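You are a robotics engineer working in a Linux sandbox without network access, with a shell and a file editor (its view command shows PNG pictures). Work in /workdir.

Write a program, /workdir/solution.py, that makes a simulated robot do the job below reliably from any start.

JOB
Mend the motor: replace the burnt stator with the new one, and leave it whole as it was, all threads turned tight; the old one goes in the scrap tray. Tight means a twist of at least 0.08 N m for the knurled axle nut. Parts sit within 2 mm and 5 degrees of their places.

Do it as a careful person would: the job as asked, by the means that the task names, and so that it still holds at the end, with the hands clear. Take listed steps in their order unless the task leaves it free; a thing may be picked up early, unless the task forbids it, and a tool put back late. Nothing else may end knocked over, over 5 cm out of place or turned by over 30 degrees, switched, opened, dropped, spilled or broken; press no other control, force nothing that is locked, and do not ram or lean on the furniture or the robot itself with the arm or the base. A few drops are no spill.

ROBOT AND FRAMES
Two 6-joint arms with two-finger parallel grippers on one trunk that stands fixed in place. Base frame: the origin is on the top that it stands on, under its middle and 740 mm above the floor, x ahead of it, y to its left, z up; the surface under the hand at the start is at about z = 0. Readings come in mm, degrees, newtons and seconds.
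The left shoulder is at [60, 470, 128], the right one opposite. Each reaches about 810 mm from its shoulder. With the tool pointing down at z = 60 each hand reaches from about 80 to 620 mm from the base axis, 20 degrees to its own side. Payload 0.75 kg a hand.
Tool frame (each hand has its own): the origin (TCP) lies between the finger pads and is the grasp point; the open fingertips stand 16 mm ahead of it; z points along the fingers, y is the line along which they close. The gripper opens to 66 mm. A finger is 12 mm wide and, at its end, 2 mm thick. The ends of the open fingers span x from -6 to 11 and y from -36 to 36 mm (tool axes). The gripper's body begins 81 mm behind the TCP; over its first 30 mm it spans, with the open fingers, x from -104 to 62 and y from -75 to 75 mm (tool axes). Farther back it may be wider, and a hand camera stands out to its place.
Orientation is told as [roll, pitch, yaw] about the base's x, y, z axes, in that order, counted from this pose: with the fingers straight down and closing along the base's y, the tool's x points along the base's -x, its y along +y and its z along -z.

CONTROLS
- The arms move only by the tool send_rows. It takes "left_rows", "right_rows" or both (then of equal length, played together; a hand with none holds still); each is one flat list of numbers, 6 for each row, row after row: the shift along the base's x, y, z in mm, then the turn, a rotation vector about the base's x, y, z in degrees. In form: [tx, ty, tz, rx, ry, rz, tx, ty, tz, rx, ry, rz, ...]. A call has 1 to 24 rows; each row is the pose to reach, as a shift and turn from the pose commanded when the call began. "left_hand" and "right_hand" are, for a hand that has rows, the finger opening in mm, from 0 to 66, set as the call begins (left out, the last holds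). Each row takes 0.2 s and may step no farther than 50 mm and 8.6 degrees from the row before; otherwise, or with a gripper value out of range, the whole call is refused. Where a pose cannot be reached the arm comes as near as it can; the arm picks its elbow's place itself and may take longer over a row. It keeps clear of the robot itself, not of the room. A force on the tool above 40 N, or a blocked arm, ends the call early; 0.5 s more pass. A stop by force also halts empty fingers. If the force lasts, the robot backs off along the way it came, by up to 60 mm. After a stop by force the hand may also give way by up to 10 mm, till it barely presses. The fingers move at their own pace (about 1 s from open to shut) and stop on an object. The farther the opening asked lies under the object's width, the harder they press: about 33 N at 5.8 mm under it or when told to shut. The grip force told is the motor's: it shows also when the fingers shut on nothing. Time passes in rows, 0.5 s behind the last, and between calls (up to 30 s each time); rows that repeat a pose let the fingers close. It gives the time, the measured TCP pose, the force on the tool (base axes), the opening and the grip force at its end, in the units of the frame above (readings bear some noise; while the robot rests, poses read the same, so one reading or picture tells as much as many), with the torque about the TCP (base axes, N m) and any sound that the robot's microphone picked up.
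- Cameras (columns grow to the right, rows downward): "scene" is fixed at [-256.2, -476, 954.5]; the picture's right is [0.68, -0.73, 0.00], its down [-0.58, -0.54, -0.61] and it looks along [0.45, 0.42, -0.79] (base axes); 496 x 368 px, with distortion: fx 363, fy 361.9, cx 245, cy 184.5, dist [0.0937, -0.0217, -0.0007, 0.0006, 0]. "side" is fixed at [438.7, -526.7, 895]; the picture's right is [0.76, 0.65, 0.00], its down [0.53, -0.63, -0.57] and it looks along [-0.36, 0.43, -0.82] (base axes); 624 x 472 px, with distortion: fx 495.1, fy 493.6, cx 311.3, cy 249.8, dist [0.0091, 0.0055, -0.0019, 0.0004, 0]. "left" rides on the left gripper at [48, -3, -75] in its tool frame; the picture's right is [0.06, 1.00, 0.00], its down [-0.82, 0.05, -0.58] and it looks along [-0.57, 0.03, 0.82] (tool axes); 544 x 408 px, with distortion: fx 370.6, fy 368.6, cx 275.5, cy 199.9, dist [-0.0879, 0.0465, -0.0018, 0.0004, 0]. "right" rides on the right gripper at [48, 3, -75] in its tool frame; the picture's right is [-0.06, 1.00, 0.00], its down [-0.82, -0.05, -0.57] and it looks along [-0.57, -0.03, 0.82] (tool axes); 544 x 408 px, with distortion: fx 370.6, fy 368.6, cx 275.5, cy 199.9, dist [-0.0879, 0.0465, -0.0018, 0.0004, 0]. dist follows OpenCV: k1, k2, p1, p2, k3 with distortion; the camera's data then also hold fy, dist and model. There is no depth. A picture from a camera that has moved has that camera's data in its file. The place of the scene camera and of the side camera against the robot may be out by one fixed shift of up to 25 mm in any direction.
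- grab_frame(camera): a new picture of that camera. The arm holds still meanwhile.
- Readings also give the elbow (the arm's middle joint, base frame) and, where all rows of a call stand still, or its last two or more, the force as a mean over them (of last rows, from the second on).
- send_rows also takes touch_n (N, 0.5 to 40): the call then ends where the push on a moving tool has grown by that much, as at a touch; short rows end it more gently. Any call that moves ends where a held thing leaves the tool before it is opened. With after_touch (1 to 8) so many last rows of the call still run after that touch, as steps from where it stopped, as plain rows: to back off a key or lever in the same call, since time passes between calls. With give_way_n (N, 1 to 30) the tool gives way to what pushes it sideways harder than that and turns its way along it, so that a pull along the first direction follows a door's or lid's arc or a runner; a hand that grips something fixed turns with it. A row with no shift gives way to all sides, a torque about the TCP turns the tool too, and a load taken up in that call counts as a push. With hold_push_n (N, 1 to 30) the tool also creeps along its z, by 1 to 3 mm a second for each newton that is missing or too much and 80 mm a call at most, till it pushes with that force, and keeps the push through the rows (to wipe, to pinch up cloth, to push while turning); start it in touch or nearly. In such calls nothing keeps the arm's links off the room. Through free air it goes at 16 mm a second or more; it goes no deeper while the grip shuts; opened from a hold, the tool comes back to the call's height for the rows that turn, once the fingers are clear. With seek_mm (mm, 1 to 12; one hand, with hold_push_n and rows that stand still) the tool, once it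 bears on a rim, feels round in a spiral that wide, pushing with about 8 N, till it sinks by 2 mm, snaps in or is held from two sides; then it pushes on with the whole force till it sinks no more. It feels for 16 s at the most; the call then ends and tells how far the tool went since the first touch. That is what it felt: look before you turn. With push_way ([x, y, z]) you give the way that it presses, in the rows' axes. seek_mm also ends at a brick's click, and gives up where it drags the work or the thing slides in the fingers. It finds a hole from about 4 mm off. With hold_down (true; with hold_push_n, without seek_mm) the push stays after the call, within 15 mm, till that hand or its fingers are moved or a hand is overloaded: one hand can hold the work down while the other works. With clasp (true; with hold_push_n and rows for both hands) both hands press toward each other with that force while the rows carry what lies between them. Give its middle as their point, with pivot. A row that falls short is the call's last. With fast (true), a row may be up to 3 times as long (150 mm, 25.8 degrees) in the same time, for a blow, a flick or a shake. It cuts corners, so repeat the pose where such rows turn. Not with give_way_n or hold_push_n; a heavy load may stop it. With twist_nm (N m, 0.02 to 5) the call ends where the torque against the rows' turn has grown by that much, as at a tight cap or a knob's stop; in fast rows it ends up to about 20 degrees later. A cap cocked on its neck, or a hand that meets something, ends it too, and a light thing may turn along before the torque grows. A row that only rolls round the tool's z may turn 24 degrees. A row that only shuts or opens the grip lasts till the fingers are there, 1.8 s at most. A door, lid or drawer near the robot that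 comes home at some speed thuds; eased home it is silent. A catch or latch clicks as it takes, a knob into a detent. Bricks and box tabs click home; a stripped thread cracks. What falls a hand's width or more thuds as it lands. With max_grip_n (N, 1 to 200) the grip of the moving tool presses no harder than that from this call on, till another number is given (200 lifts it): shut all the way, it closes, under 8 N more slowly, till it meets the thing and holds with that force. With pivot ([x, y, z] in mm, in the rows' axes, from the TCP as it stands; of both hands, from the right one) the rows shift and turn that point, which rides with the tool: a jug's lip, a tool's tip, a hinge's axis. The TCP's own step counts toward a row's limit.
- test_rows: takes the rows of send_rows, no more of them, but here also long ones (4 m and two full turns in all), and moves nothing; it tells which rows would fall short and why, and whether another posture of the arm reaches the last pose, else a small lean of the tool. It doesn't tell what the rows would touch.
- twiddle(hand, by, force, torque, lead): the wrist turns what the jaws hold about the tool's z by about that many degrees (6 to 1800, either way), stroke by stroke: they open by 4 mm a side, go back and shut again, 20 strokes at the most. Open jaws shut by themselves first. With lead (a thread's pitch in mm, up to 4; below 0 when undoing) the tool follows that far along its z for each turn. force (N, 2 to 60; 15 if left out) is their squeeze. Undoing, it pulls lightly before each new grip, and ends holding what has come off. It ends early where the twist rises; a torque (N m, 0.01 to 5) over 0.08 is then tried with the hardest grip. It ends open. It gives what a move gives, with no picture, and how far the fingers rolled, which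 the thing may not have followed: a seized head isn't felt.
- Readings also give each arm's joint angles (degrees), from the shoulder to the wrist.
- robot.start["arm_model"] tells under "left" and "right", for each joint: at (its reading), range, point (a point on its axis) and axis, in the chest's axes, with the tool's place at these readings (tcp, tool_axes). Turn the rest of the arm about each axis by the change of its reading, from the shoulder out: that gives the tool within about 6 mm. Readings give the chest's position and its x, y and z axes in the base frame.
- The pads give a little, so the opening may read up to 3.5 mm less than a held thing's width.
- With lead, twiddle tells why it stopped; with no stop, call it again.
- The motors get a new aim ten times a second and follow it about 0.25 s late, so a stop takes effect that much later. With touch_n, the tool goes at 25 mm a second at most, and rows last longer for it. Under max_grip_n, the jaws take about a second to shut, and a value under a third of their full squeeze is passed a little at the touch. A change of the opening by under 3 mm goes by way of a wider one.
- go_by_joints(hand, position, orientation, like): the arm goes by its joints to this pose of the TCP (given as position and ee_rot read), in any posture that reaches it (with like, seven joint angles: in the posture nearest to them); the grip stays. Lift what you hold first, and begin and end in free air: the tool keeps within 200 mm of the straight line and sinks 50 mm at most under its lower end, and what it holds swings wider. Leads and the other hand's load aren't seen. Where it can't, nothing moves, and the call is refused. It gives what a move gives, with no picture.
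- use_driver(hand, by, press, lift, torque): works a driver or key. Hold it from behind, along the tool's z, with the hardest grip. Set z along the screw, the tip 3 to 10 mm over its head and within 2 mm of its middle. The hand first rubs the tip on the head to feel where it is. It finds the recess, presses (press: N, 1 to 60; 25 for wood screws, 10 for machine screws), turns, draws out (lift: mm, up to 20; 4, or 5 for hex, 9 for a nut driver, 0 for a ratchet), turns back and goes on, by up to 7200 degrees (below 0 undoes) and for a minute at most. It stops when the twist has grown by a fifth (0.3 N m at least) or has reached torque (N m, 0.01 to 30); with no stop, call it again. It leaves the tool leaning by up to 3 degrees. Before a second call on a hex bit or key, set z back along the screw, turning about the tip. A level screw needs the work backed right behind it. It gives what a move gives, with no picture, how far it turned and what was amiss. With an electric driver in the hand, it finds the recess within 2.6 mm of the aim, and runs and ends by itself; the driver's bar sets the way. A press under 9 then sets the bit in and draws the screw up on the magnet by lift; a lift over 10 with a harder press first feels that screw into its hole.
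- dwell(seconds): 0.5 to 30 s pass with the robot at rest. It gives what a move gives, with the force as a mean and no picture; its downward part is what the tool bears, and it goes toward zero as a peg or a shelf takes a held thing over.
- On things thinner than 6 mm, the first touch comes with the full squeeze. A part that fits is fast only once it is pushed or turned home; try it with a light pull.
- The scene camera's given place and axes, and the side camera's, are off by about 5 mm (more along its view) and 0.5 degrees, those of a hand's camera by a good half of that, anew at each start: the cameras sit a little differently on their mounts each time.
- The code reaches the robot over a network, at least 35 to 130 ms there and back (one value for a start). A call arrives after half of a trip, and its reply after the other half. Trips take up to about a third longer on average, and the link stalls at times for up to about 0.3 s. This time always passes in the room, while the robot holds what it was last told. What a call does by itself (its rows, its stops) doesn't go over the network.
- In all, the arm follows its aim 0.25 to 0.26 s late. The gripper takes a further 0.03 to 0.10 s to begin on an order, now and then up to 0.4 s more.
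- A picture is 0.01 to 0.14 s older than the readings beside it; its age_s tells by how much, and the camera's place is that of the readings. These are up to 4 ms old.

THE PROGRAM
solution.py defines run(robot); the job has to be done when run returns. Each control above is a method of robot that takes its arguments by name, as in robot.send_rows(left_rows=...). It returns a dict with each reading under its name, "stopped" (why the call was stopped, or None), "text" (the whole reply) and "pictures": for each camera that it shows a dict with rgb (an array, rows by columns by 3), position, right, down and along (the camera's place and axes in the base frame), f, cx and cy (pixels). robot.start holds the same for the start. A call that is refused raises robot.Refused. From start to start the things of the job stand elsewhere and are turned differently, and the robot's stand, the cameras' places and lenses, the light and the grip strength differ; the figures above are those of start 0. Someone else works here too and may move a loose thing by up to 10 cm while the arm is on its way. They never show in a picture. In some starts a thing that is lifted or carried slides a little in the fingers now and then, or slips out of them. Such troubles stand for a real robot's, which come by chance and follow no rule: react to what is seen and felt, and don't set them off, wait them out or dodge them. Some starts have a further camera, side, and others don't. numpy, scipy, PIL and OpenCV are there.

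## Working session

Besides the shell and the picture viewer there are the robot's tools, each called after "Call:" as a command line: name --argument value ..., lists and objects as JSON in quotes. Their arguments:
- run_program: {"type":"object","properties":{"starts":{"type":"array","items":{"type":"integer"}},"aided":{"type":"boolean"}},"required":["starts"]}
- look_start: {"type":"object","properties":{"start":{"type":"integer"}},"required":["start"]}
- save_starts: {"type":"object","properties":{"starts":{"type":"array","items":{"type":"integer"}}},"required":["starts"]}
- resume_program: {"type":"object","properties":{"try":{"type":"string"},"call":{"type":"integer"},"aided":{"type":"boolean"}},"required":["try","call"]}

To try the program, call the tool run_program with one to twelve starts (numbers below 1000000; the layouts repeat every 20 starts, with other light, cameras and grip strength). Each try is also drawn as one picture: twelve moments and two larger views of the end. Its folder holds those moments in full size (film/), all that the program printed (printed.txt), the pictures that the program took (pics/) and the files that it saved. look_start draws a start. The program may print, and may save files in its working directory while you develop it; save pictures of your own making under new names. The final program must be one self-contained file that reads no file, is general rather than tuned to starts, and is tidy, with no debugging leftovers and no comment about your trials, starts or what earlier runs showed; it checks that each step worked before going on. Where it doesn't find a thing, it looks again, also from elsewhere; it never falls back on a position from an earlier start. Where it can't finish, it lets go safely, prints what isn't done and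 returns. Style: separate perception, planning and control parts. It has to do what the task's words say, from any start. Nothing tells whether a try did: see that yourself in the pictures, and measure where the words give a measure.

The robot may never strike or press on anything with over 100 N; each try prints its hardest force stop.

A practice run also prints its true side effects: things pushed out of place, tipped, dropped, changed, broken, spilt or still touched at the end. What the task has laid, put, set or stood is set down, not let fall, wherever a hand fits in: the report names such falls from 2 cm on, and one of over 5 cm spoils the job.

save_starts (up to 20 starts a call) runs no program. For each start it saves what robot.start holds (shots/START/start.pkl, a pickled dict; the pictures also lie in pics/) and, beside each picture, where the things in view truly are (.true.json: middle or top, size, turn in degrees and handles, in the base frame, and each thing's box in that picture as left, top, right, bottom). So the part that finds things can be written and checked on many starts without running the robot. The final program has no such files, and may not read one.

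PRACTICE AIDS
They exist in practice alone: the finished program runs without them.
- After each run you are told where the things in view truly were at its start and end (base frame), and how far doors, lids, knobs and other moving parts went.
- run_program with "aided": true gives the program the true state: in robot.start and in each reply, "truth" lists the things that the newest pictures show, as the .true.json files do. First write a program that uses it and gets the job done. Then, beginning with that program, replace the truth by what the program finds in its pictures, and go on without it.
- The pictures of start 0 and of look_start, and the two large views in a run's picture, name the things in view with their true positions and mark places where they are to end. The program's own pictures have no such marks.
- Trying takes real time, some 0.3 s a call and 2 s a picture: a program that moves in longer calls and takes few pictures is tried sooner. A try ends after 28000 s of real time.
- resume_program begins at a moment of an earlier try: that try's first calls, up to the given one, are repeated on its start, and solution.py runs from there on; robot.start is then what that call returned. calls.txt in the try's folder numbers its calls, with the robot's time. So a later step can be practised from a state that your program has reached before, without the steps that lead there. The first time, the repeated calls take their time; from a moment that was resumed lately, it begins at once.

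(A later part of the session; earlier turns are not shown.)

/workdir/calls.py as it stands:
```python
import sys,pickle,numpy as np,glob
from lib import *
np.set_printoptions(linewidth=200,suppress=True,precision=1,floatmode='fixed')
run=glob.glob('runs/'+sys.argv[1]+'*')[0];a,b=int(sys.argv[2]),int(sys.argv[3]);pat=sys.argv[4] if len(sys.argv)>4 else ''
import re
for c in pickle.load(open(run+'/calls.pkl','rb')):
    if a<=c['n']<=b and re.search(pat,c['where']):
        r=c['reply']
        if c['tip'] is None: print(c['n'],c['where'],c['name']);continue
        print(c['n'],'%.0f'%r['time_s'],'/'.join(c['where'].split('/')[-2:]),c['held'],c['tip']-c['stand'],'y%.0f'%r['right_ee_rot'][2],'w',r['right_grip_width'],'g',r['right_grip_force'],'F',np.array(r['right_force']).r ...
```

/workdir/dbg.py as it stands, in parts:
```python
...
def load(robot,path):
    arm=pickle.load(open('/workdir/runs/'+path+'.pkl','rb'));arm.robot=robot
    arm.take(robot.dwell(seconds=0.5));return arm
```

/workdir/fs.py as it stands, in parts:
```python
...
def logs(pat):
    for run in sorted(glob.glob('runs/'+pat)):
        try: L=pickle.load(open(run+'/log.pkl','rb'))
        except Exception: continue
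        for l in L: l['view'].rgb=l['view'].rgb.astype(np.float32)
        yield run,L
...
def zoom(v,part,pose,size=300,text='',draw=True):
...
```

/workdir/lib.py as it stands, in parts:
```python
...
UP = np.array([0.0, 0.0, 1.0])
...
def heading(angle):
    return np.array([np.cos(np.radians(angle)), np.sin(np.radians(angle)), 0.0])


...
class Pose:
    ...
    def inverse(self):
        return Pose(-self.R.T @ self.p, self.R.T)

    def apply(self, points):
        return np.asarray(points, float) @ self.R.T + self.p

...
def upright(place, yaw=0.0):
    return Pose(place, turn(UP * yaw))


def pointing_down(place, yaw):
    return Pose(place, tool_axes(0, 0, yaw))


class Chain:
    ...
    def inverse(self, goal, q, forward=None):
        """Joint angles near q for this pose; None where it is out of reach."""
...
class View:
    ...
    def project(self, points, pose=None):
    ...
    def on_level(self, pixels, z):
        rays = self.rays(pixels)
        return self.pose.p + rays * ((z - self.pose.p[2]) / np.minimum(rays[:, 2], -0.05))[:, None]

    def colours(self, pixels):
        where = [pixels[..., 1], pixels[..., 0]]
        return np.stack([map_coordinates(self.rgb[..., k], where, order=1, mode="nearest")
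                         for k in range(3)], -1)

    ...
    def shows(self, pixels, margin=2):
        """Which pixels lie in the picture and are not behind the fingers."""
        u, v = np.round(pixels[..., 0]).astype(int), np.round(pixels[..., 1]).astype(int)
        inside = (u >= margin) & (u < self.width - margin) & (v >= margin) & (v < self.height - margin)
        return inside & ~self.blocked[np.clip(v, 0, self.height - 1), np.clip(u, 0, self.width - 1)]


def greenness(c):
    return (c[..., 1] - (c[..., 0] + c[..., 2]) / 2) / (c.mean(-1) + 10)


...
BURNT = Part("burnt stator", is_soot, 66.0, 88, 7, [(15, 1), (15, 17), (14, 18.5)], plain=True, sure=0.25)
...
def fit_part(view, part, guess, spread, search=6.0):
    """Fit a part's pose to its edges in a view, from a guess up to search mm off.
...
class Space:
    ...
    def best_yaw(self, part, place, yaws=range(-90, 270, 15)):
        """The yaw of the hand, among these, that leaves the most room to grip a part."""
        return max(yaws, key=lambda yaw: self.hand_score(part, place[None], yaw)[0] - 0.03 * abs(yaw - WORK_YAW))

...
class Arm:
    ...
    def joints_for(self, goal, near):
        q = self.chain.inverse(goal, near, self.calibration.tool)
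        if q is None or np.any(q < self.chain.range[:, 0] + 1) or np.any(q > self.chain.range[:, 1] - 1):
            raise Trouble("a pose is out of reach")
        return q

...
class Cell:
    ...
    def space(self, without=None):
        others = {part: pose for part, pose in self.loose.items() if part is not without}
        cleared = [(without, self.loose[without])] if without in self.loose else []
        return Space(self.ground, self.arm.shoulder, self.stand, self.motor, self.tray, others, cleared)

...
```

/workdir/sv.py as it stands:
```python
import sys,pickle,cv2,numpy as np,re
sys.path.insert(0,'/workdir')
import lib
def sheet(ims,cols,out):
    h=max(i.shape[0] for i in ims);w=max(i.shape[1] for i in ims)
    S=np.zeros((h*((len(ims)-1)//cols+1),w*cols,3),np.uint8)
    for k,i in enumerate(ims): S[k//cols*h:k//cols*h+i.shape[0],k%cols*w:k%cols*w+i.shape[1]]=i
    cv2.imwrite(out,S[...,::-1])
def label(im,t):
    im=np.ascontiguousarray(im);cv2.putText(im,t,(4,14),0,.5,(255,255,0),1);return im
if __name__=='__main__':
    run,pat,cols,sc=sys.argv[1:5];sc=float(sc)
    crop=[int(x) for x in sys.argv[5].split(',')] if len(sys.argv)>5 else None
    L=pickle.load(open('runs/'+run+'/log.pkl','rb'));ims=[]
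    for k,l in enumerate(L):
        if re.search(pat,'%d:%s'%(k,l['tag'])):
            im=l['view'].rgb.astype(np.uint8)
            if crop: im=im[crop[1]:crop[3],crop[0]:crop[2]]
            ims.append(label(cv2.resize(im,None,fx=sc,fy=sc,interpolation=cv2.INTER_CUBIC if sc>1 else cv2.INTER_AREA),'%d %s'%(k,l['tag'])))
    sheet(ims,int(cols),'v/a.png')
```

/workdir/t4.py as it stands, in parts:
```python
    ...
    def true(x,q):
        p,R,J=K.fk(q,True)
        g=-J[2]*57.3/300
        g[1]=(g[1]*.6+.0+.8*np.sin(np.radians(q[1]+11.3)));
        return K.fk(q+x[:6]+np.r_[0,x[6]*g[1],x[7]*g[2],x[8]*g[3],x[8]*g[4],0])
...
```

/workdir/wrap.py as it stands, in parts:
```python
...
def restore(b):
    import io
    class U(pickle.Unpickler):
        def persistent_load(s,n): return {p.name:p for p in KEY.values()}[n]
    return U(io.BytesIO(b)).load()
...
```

View /workdir/v/a.png

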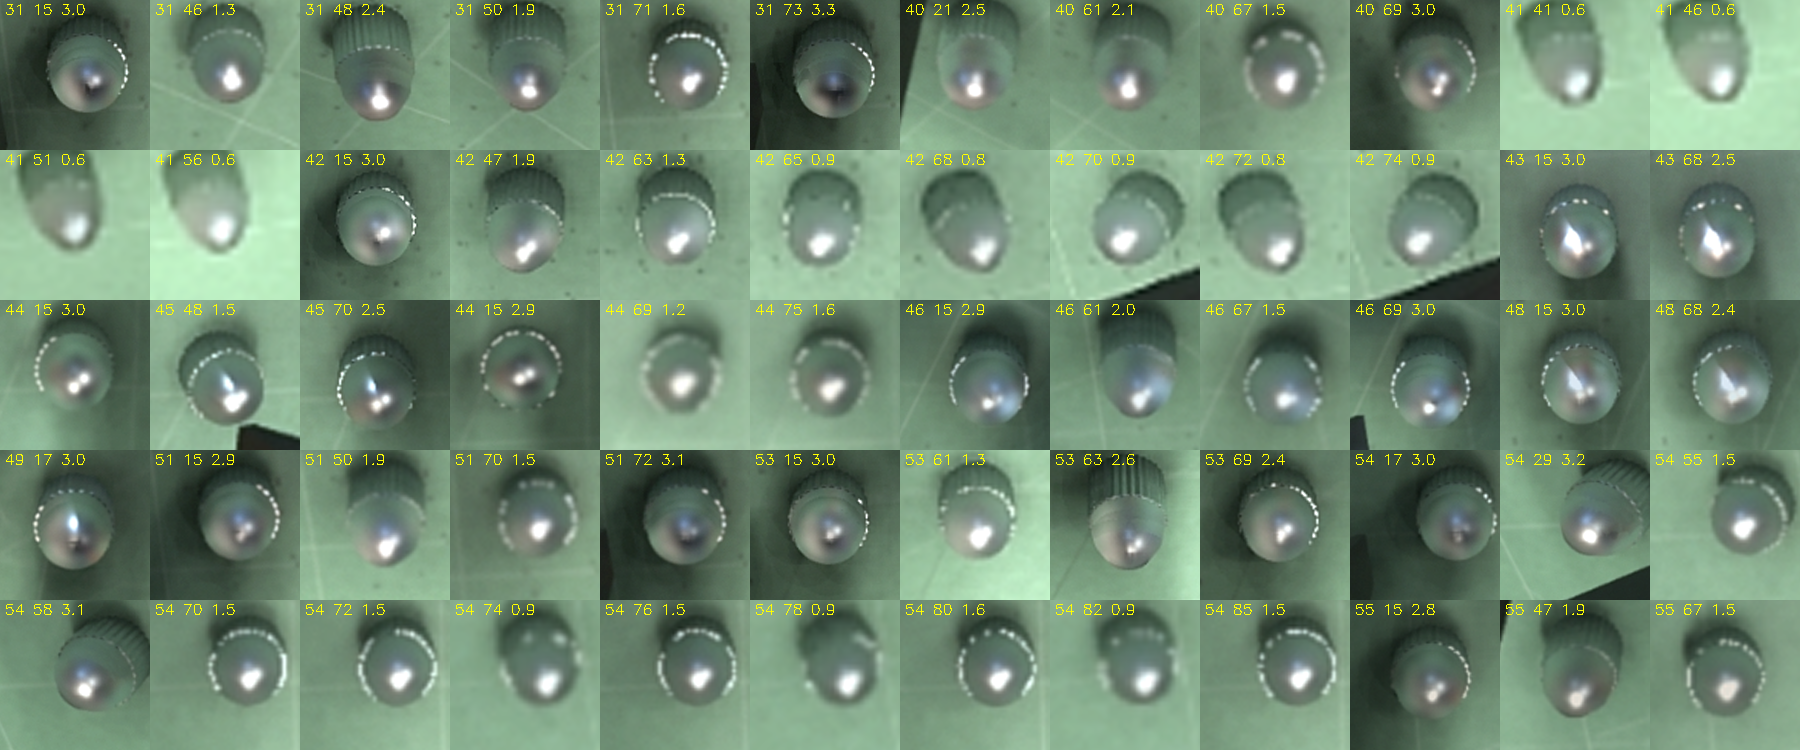

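```bash
cd /workdir; cat > t29.py <<'E'
from fs import *
from scipy.ndimage import minimum_filter
np.set_printoptions(linewidth=200,suppress=True,precision=2)
def circle(r,n=24): return np.array([heading(a)*r for a in np.arange(n)*360/n])
DISC=np.concatenate([circle(r,int(6*r)) for r in (1,2,3,4,5,6,7)])
def domes(view,level=0.0,Z=21.5):
    scale=view.scale(view.on_level([[view.width/2,view.height/3]],level+Z)[0])
    green=cv2.GaussianBlur(greenness(view.rgb),(0,0),2.2*scale)
    rows,cols=np.nonzero((green==minimum_filter(green,int(12*scale)+1))&(green<0.11)&~view.blocked)
    out=[]
    for place in view.on_level(np.c_[cols,rows],level+Z) if len(rows) else []:
        px=view.project(place+np.r_[circle(13),circle(19)]);ring=view.colours(px)[view.shows(px)]
        if len(ring)<24: continue
        mat=np.median(greenness(ring))
        for _ in range(3):
            c=view.colours(view.project(place+DISC));w=np.clip(0.85-greenness(c)/max(mat,0.05),0.001,0.6)
            place=place+w@DISC/w.sum()
        core=view.colours(view.project(place+DISC[:36])).mean(0)
        out.append((place,mat,np.mean(greenness(ring)>0.55*mat),greenness(core)/max(mat,0.05),core.min()/core.max(),core.mean()/np.median(ring)))
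    return out
if __name__=='__main__':
  S=[o for o in pickle.load(open('nutset.pkl','rb'))];P=[];N=[];miss=[]
  for o in S:
    v=o['view'];v.rgb=v.rgb.astype(np.float32)
    D=[d for d in domes(v) if d[1]>0.07 and d[2]>0.5];hit=False
    for d in D:
        e=(d[0]-o['p'])[:2]
        if np.linalg.norm(e)<(8 if o['scale']>1 else 14):
            hit=True
            if o['vis']==1: P.append((*e,o['scale'],*d[1:]))
        elif np.linalg.norm(e)>25: N.append((o['run'],o['k'],d))
    if o['vis']==1 and not hit: miss.append((o['run'],o['k'],round(o['scale'],1)))
    v.rgb=None
  P=np.array(P);print(len(P),miss);print(np.percentile(P,[0,2,10,50,90,98,100],axis=0))
  for a,b in((0,1),(1,2),(2,2.7),(2.7,9)): m=(P[:,2]>=a)&(P[:,2]<b);print(a,m.sum(),P[m,:2].mean(0),P[m,:2].std(0))
  pickle.dump(N,open('neg.pkl','wb'));print(len(N))
E
python t29.py
```

```text
168 [('024_start41', 31, np.float64(0.8)), ('024_start42', 38, np.float64(1.7)), ('025_start53', 38, np.float64(1.6)), ('025_start54', 28, np.float64(2.9)), ('025_start54', 29, np.float64(3.2)), ('025_start54', 56, np.float64(2.5))]
[[-11.4  -12.81   0.64   0.16   0.98  -0.04   0.84   1.08]
 [ -7.09 -10.36   0.67   0.17   1.    -0.01   0.86   1.11]
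 [ -5.27  -3.93   0.86   0.19   1.     0.02   0.93   1.16]
 [ -1.8   -1.45   1.53   0.2    1.     0.13   0.95   1.31]
 [  0.71   1.43   2.97   0.21   1.     0.21   0.98   1.66]
 [  2.54   2.76   3.15   0.22   1.     0.25   0.99   1.87]
 [  4.25   4.73   3.31   0.22   1.     0.26   0.99   1.98]]
0 30 [-0.74 -3.54] [3.09 4.61]
1 81 [-2.67 -0.91] [2.06 1.67]
2 31 [-2.12 -2.27] [1.92 1.75]
2.7 26 [-1.64 -0.47] [2.35 1.35]
2874
```

```bash
cd /workdir; cat > t30.py <<'E'
from t29 import *
N=pickle.load(open('neg.pkl','rb'))
F=[n for n in N if n[2][1]>0.12 and n[2][2]>0.85 and n[2][3]<0.4 and n[2][4]>0.78 and n[2][5]>0.9]
print(len(F))
S={(o['run'],o['k']):o for o in pickle.load(open('nutset.pkl','rb'))}
ims=[]
for r,k,d in F[:36]:
    v=S[r,k]['view'];v.rgb=v.rgb.astype(np.float32);ims.append(zoom(v,BELL,upright(d[0]-UP*13),150,'%s %d %.2f %.2f'%(r[-2:],k,d[2],d[3]),False))
for r,k in [('024_start41',31),('024_start42',38),('025_start53',38),('025_start54',28),('025_start54',29),('025_start54',56)]:
    o=S[r,k];v=o['view'];v.rgb=v.rgb.astype(np.float32);ims.append(zoom(v,BELL,upright(o['p']),150,'miss',False))
sheet(ims,12,'v/a.png')
# bias against the pose in which the hand left the nut
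for run,L in logs('02[345]*'):
    for k,l in enumerate(L[1:],1):
        if l['tag'].endswith('park/look') and not l['held'] and L[k-1]['held']=='axle nut' and 'tool' in l:
            v=l['view'];tip=l['tool'].apply(TIP)
            D=[d[0] for d in domes(v) if np.linalg.norm((d[0]-tip)[:2])<12]
            C=pickle.load(open(run+'/calls.pkl','rb'));c=[c for c in C if c['n']<l['n'] and 'release/grip' in c['where']][-1]
            rest=c['tip']+l['tool'].R@(L[k-1]['hold'].p-TIP)
            pose,share,n=fit_part(v,NUT,upright(D[0]*[1,1,0]),[2,2,0,0,0,0],1.5)
            print(run[-2:],l['tool'].R.T@((D[0]-rest)*[1,1,0]),l['tool'].R.T@((pose.p-rest)*[1,1,0]),round(share,2),rest[2].round(1))
E
python t30.py
```

```text
56
31 [2.1  0.93 0.03] [1.56 1.14 0.02] 0.83 -2.7
40 [ 2.08 -0.42  0.04] [1.13 0.29 0.02] 0.83 0.8
41 [ 1.02 -0.68  0.03] [-0.44 -0.8  -0.01] 0.72 -1.8
42 [0.52 0.71 0.01] [-0.19  0.06 -0.01] 0.92 0.8
43 [ 2.03 -0.35  0.05] [0.46 0.1  0.01] 0.89 -2.7
44 [ 2.9  -0.07  0.02] [1.84 0.2  0.01] 0.71 -2.4
45 [ 1.09 -3.68 -0.01] [ 0.36 -3.76 -0.02] 0.74 -3.1
44 [ 0.16 -0.37  0.04] [-0.28  0.17 -0.07] 0.47 3.0
46 [ 0.72  2.31 -0.04] [1.35 1.36 0.01] 0.35 -0.3
47 [-0.1   0.37 -0.  ] [-0.57 -0.28 -0.01] 0.65 1.4
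48 [ 1.7  -0.98  0.04] [-0.69 -1.2  -0.02] 0.61 -1.4
49 [-0.39 -0.05 -0.01] [-1.28 -0.1  -0.04] 0.78 2.1
51 [-0.1   0.49 -0.  ] [-0.67  0.46 -0.01] 0.81 -0.8
52 [ 1.24 -0.12  0.06] [0.47 0.37 0.02] 0.85 1.5
53 [0.31 0.31 0.01] [-0.63  0.55 -0.04] 0.83 1.5
54 [0.91 1.57 0.02] [ 0.23  1.37 -0.  ] 0.9 -0.9
55 [1.21 0.99 0.02] [ 0.81 -0.13  0.03] 0.69 2.9
```

View /workdir/v/a.png

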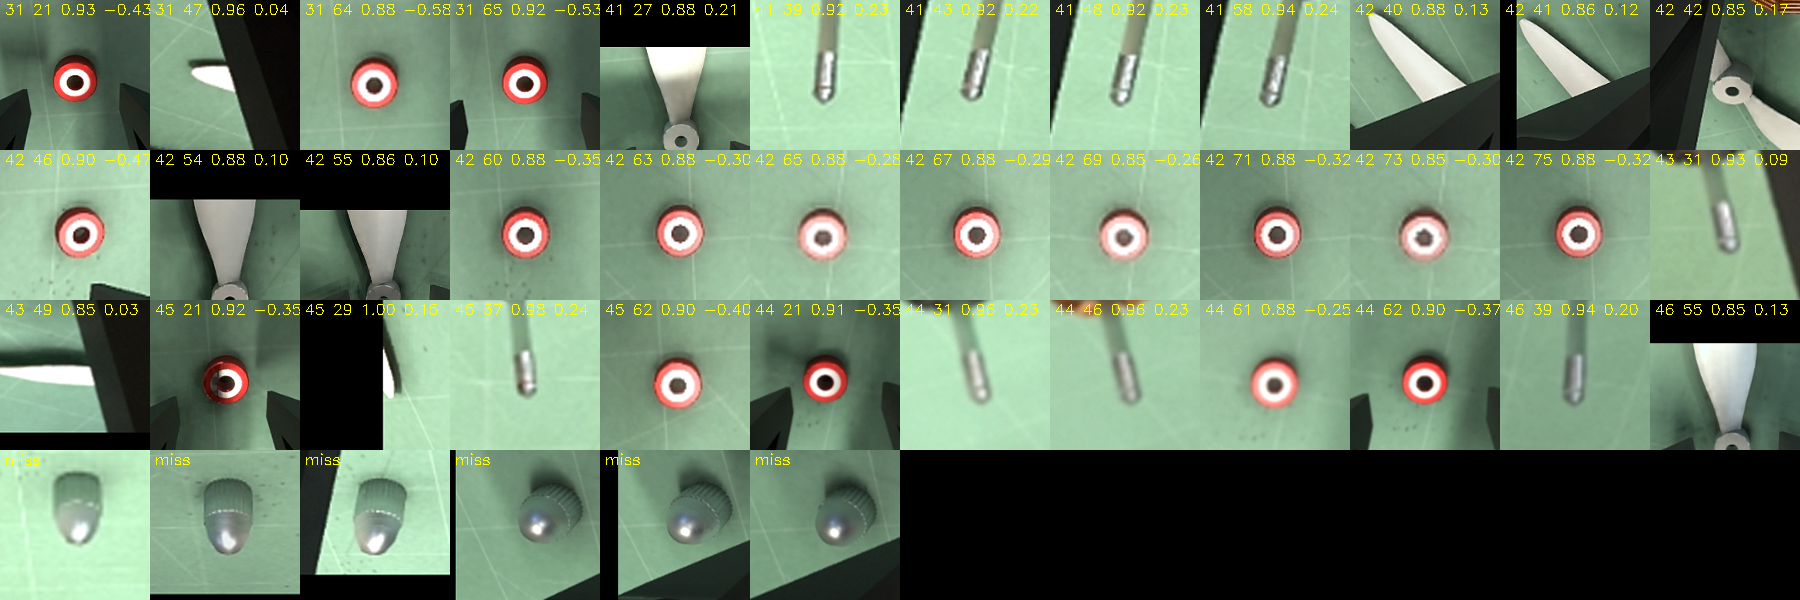

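```bash
cd /workdir; python - <<'E'
import pickle,numpy as np
for s in range(20):
    st=pickle.load(open('shots/%d/start.pkl'%s,'rb'))
    print(s,st['left_position'],st['left_joint angles'],st['right_position'],st['chest position'][2])
print(np.array(st['arm_model']['left']['range']).tolist())
E
python - <<'E'
import pickle
for c in pickle.load(open('/workdir/runs/025_start50/calls.pkl','rb')): print(c['where'],list(c['args']),c['reply']['left_position'],c['reply']['left_joint angles'],c['reply']['right_position'])
E
cd /workdir; python calls.py 025_start49 283 306 | cut -c1-120; grep -v lower runs/025_start49/steps.txt | tail -4
```

```text
0 [300.3, 470.5, 325.7] [-0.1, -19.2, 0.0, 90.8, 0.0, 108.9, -0.2] [318.5, -351.3, 325.7] 128.2
1 [300.1, 469.9, 327.0] [0.1, -19.3, 0.0, 90.6, -0.2, 109.0, 0.2] [291.3, -300.7, 330.8] 128.0
2 [396.5, 470.0, 283.6] [0.1, -3.1, 0.0, 83.0, -0.1, 100.7, -0.2] [348.6, -363.5, 287.9] 128.0
3 [396.9, 469.7, 282.7] [0.1, -3.1, 0.0, 83.2, 0.0, 100.4, 0.0] [307.8, -447.1, 288.1] 127.7
4 [396.6, 469.9, 284.1] [0.1, -3.0, 0.0, 82.8, -0.1, 100.8, 0.2] [317.2, -273.3, 287.1] 128.0
5 [300.4, 470.6, 325.4] [-0.1, -19.2, 0.0, 90.9, -0.1, 108.9, -0.2] [280.5, -310.6, 359.7] 128.0
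6 [396.8, 470.6, 283.2] [-0.1, -3.1, 0.0, 83.1, 0.1, 100.5, -0.4] [347.4, -407.7, 287.9] 128.0
7 [300.5, 469.7, 326.0] [0.1, -19.2, 0.0, 90.8, -0.1, 108.9, 0.1] [262.5, -359.4, 349.0] 127.9
8 [300.0, 470.5, 326.2] [-0.1, -19.3, 0.0, 90.8, 0.0, 108.9, -0.2] [287.4, -360.7, 338.2] 128.0
9 [396.6, 471.0, 284.8] [-0.2, -3.0, 0.0, 82.7, 0.1, 100.9, -0.4] [314.3, -339.8, 288.0] 127.9
10 [277.2, 85.7, 285.0] [60.5, 20.4, 0.0, 50.9, 0.0, 109.5, 60.4] [310.6, -170.1, 285.9] 128.0
11 [396.5, 470.8, 283.7] [-0.1, -3.0, 0.0, 82.9, 0.0, 100.8, -0.4] [275.9, -404.4, 288.0] 127.9
12 [300.4, 470.4, 326.1] [-0.1, -19.3, 0.0, 90.8, 0.0, 108.9, -0.2] [273.2, -380.4, 351.0] 127.9
13 [300.3, 469.8, 327.7] [0.1, -19.2, 0.0, 90.4, -0.1, 109.1, 0.1] [285.3, -306.6, 331.6] 128.0
14 [300.4, 470.6, 325.5] [-0.1, -19.2, 0.0, 90.9, 0.0, 108.9, -0.3] [288.3, -303.2, 341.2] 128.0
15 [396.7, 470.7, 281.2] [-0.1, -3.2, 0.0, 83.5, 0.1, 100.3, -0.3] [381.9, -413.5, 286.4] 128.0
16 [396.8, 470.7, 283.4] [-0.2, -3.0, 0.0, 82.9, 0.1, 100.7, -0.4] [338.0, -456.7, 287.9] 128.1
17 [300.2, 469.9, 326.2] [0.1, -19.3, 0.0, 90.8, -0.1, 108.9, 0.1] [250.5, -335.2, 370.8] 128.1
18 [396.7, 469.5, 306.7] [0.2, -2.0, 0.0, 77.2, -0.2, 105.5, 0.2] [287.3, -304.8, 310.5] 128.0
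19 [300.4, 469.8, 326.7] [0.1, -19.3, 0.0, 90.7, -0.1, 108.9, 0.2] [242.1, -341.2, 386.6] 128.1
[[-175.0, 175.0], [-104.0, 70.0], [0.0, 0.0], [2.0, 178.0], [-175.0, 175.0], [-105.0, 126.0], [-175.0, 175.0]]
withdraw/grip ['max_grip_n', 'right_hand', 'right_rows'] [281.4, 72.5, 283.4] [60.9, 24.0, 0.0, 45.4, 0.1, 111.3, 60.7] [296.1, -194.9, 286.3]
withdraw/move/move ['right_rows'] [281.4, 72.7, 283.0] [60.8, 24.0, 0.0, 45.6, 0.1, 111.2, 60.7] [291.5, -273.0, 247.1]
283 366 lower/creep bell [  79.0 -187.2    8.6] y90 w 36.5 g 32.6 F [ -6 -10  12] T -0.07 
284 366 lower/ease bell [  79.0 -187.0    8.5] y90 w 36.5 g 33.1 F [-1 -2  3] T -0.04 
285 368 release/grip  [  79.1 -187.1    8.4] y90 w 51.5 g 0.1 F [0 2 2] T -0.06 
286 370 rise/move  [  79.5 -185.8   38.5] y90 w 51.5 g 0.0 F [-1  1 -8] T 0.05 
287 persist/park/look/look grab_frame
288 372 take_off/grip  [  81.3 -184.7   40.2] y90 w 44.4 g 0.0 F [-1 -1 -5] T -0.02 
289 374 move/move  [  83.9 -181.0  163.2] y89 w 44.4 g 0.0 F [ 2  1 -6] T 0.02 
290 376 move/move  [  4.5   2.0 163.1] y89 w 44.4 g 0.0 F [ -3 -18  -5] T 0.05 
291 377 move/move  [  1.0   1.1 123.1] y88 w 44.4 g 0.1 F [ 5 20  2] T 0.02 
292 persist/take_off/look/look grab_frame
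293 378 move/move  [-0.4 -2.0 89.5] y89 w 44.4 g 0.1 F [ 3 18  1] T -0.04 
294 persist/take_off/look/look grab_frame
295 379 glide/move  [-0.1 -1.2 90.1] y89 w 44.4 g 0.0 F [-1 -3  1] T -0.02 
296 380 glide/move  [-0.3 -2.1 78.5] y89 w 44.4 g 0.1 F [0 2 4] T 0.0 
297 381 lower/creep  [-0.0  0.9 74.7] y89 w 44.4 g 0.1 F [1 1 5] T -0.04 
298 382 lower/creep  [ 0.1  0.6 72.6] y89 w 44.4 g 0.0 F [0 2 5] T -0.03 
299 384 close_on/grip  [ 0.1  0.8 72.0] y89 w 29.8 g 33.7 F [ -2 -12   3] T 0.01 
300 388 rise/move burnt  [ -0.1   3.0 130.1] y89 w 29.8 g 32.9 F [ -2 -16  -6] T -0.03 
301 389 rise/move burnt  [  0.2   5.2 133.5] y89 w 29.8 g 33.0 F [ -4 -19  -6] T 0.0 
302 persist/take_off/draw_up/look/look grab_frame
303 390 move/move burnt  [  1.5   9.3 159.8] y89 w 29.8 g 33.0 F [ -4 -19  -6] T 0.01 
304 394 move/move burnt  [-130.3 -338.0  163.5] y89 w 29.8 g 33.2 F [-1  8  2] T 0.09 
305 395 move/move burnt  [-130.0 -337.6  161.9] y89 w 29.8 g 32.8 F [ 3 -6 -3] T -0.04 
306 withdraw/park/look/look grab_frame
take_off bell n270 t353 hold [ 3.5 -0.1 23.7] lean 0.6 err [ 0.1  0.1 -1.5] tilt [1.6 1. ] w 36.5
park  n287 t370
take_off burnt stator n302 t389 hold [ 2.9 -0.2 23. ] lean 0.2 err [ 0.4  0.9 -1.4] tilt [0.5 1. ] w 29.8
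park  n317 t406
```

```bash
cd /workdir; python - <<'E'
import pickle,numpy as np,json,glob
import wrap as W
from lib import *
np.set_printoptions(linewidth=200,suppress=True,precision=1)
S=pickle.load(open('runs/025_start49/states.pkl','rb'));j=W.restore(S[302]);print(j.tray.p,j.tray.yaw,j.space().best_yaw(BURNT,j.tray.p+UP*4),j.arm.q,j.arm.shoulder)
a=j.arm
for z in (5,40,100,165,200,230,260,300,330):
    ok=[]
    q=a.chain.inverse(pointing_down(a.shoulder+[0,300,z+16],90),np.array([90,0,90,0,90,0.]))
    for rng in (range(300,20,-10),range(300,800,10)):
        qq=q
        for r in rng:
            try: qq=a.joints_for(pointing_down(a.shoulder+[0,r,z+16],90),qq);last=r
            except Trouble: break
        ok.append(last)
    print('tip z',z,ok)
for s in range(20):
    d={}
    for f in glob.glob('shots/%d/pics/*.true.json'%s):
        t=json.load(open(f));t=t if isinstance(t,list) else t.get('things',t)
        for x in t: d[x['name']]=x
    if s==0: print({k:(v.get('centre'),v.get('size')) for k,v in d.items()})
    tr=[v for k,v in d.items() if 'tray' in k][0];ns=[v for k,v in d.items() if k.startswith('new')]
    p=np.array(tr['centre']);print(s,p,round(np.linalg.norm((p-a.shoulder)[:2])),ns and ns[0]['centre'],ns and round(np.linalg.norm((ns[0]['centre']-a.shoulder)[:2])),end=' | ')
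E
```

```text
[ 132.7 -189.7    0. ] 3.0000000000000004 90 [79.6 35.9 52.1 -3.2 93.8 -9.9] [  60.1 -469.8    0. ]
tip z 5 [30, 590]
tip z 40 [30, 590]
tip z 100 [30, 570]
tip z 165 [30, 540]
tip z 200 [30, 530]
tip z 230 [30, 510]
tip z 260 [30, 490]
tip z 300 [40, 450]
tip z 330 [80, 420]
{'new stator': ([68.0, -278.0, 10.0], [31.0, 31.0, 19.0]), 'purple motor bell': ([108.0, -20.0, 80.0], [38.0, 38.0, 26.0]), 'long white propeller': ([108.0, -20.0, 98.0], [228.0, 24.0, 10.0]), 'red thrust bearing': ([108.0, -20.0, 107.0], [18.0, 18.0, 8.0]), 'knurled axle nut': ([108.0, -20.0, 124.0], [18.0, 18.0, 24.0]), 'scrap tray': ([199.0, -360.0, 12.0], [120.0, 90.0, 24.0]), 'duct tape': ([483.0, 410.0, 24.0], [115.0, 115.0, 48.0]), 'ruler': ([513.0, -430.0, 2.0], [312.0, 34.0, 3.0]), 'leaflet': ([403.0, -42.0, 133.0], [420.0, 193.0, 265.0])}
0 [ 199. -360.   12.] 177 [68.0, -278.0, 10.0] 192 | 1 [ 169. -174.   12.] 315 [75.0, -188.0, 10.0] 282 | 2 [  65. -165.   12.] 305 [201.0, -100.0, 10.0] 396 | 3 [ 247. -308.   12.] 247 [138.0, -145.0, 10.0] 334 | 4 [ 179. -254.   12.] 246 [197.0, -103.0, 10.0] 391 | 5 [ 188. -180.   12.] 317 [40.0, -192.0, 10.0] 279 | 6 [ 183. -320.   12.] 194 [171.0, -188.0, 10.0] 303 | 7 [ 145. -246.   12.] 239 [173.0, -133.0, 10.0] 355 | 8 [ 144. -330.   12.] 163 [127.0, -93.0, 10.0] 383 | 9 [ 132. -189.   12.] 290 [219.0, -99.0, 10.0] 403 | 10 [ 195. -175.   12.] 324 [277.0, 12.0, 10.0] 528 | 11 [  73. -202.   12.] 268 [195.0, -160.0, 10.0] 338 | 12 [ 223. -194.   12.] 320 [87.0, -179.0, 10.0] 292 | 13 [ 225. -221.   12.] 298 [113.0, -200.0, 10.0] 275 | 14 [ 140. -248.   12.] 236 [197.0, -117.0, 10.0] 378 | 15 [ 237. -193.   12.] 328 [112.0, -179.0, 10.0] 295 | 16 [ 285. -250.   12.] 314 [137.0, -117.0, 10.0] 361 | 17 [ 136. -252.   12.] 231 [190.0, -70.0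, 10.0] 420 | 18 [ 149. -175.   12.] 308 [0.0, -155.0, 10.0] 320 | 19 [ 201. -313.   12.] 211 [106.0, -262.0, 10.0] 213 | 
```

```bash
cd /workdir; python - <<'E'
import json,glob,cv2,numpy as np
for s in (10,):
    d={}
    for f in glob.glob('shots/%d/pics/*.true.json'%s):
        t=json.load(open(f));t=t if isinstance(t,list) else t.get('things',t)
        for x in t: d[x['name']]=x
    print({k:(v.get('centre'),v.get('size'),v.get('turn')) for k,v in d.items()})
from sv import sheet
sheet([cv2.imread(f)[...,::-1] for f in sorted(glob.glob('shots/10/pics/*.png'))],4,'v/a.png')
E
```

```text
{'new stator': ([277.0, 12.0, 10.0], [31.0, 31.0, 19.0], None), 'purple motor bell': ([158.0, 30.0, 80.0], [38.0, 38.0, 26.0], None), 'long white propeller': ([158.0, 30.0, 98.0], [228.0, 24.0, 10.0], None), 'red thrust bearing': ([158.0, 30.0, 107.0], [18.0, 18.0, 8.0], None), 'knurled axle nut': ([158.0, 30.0, 124.0], [18.0, 18.0, 24.0], None), 'burnt stator': ([158.0, 30.0, 76.0], [31.0, 31.0, 19.0], None), 'scrap tray': ([195.0, -175.0, 12.0], [120.0, 90.0, 24.0], None), 'leaflet': ([430.0, 83.0, 133.0], [420.0, 193.0, 265.0], None), 'ruler': ([563.0, -380.0, 2.0], [312.0, 34.0, 3.0], None)}
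```

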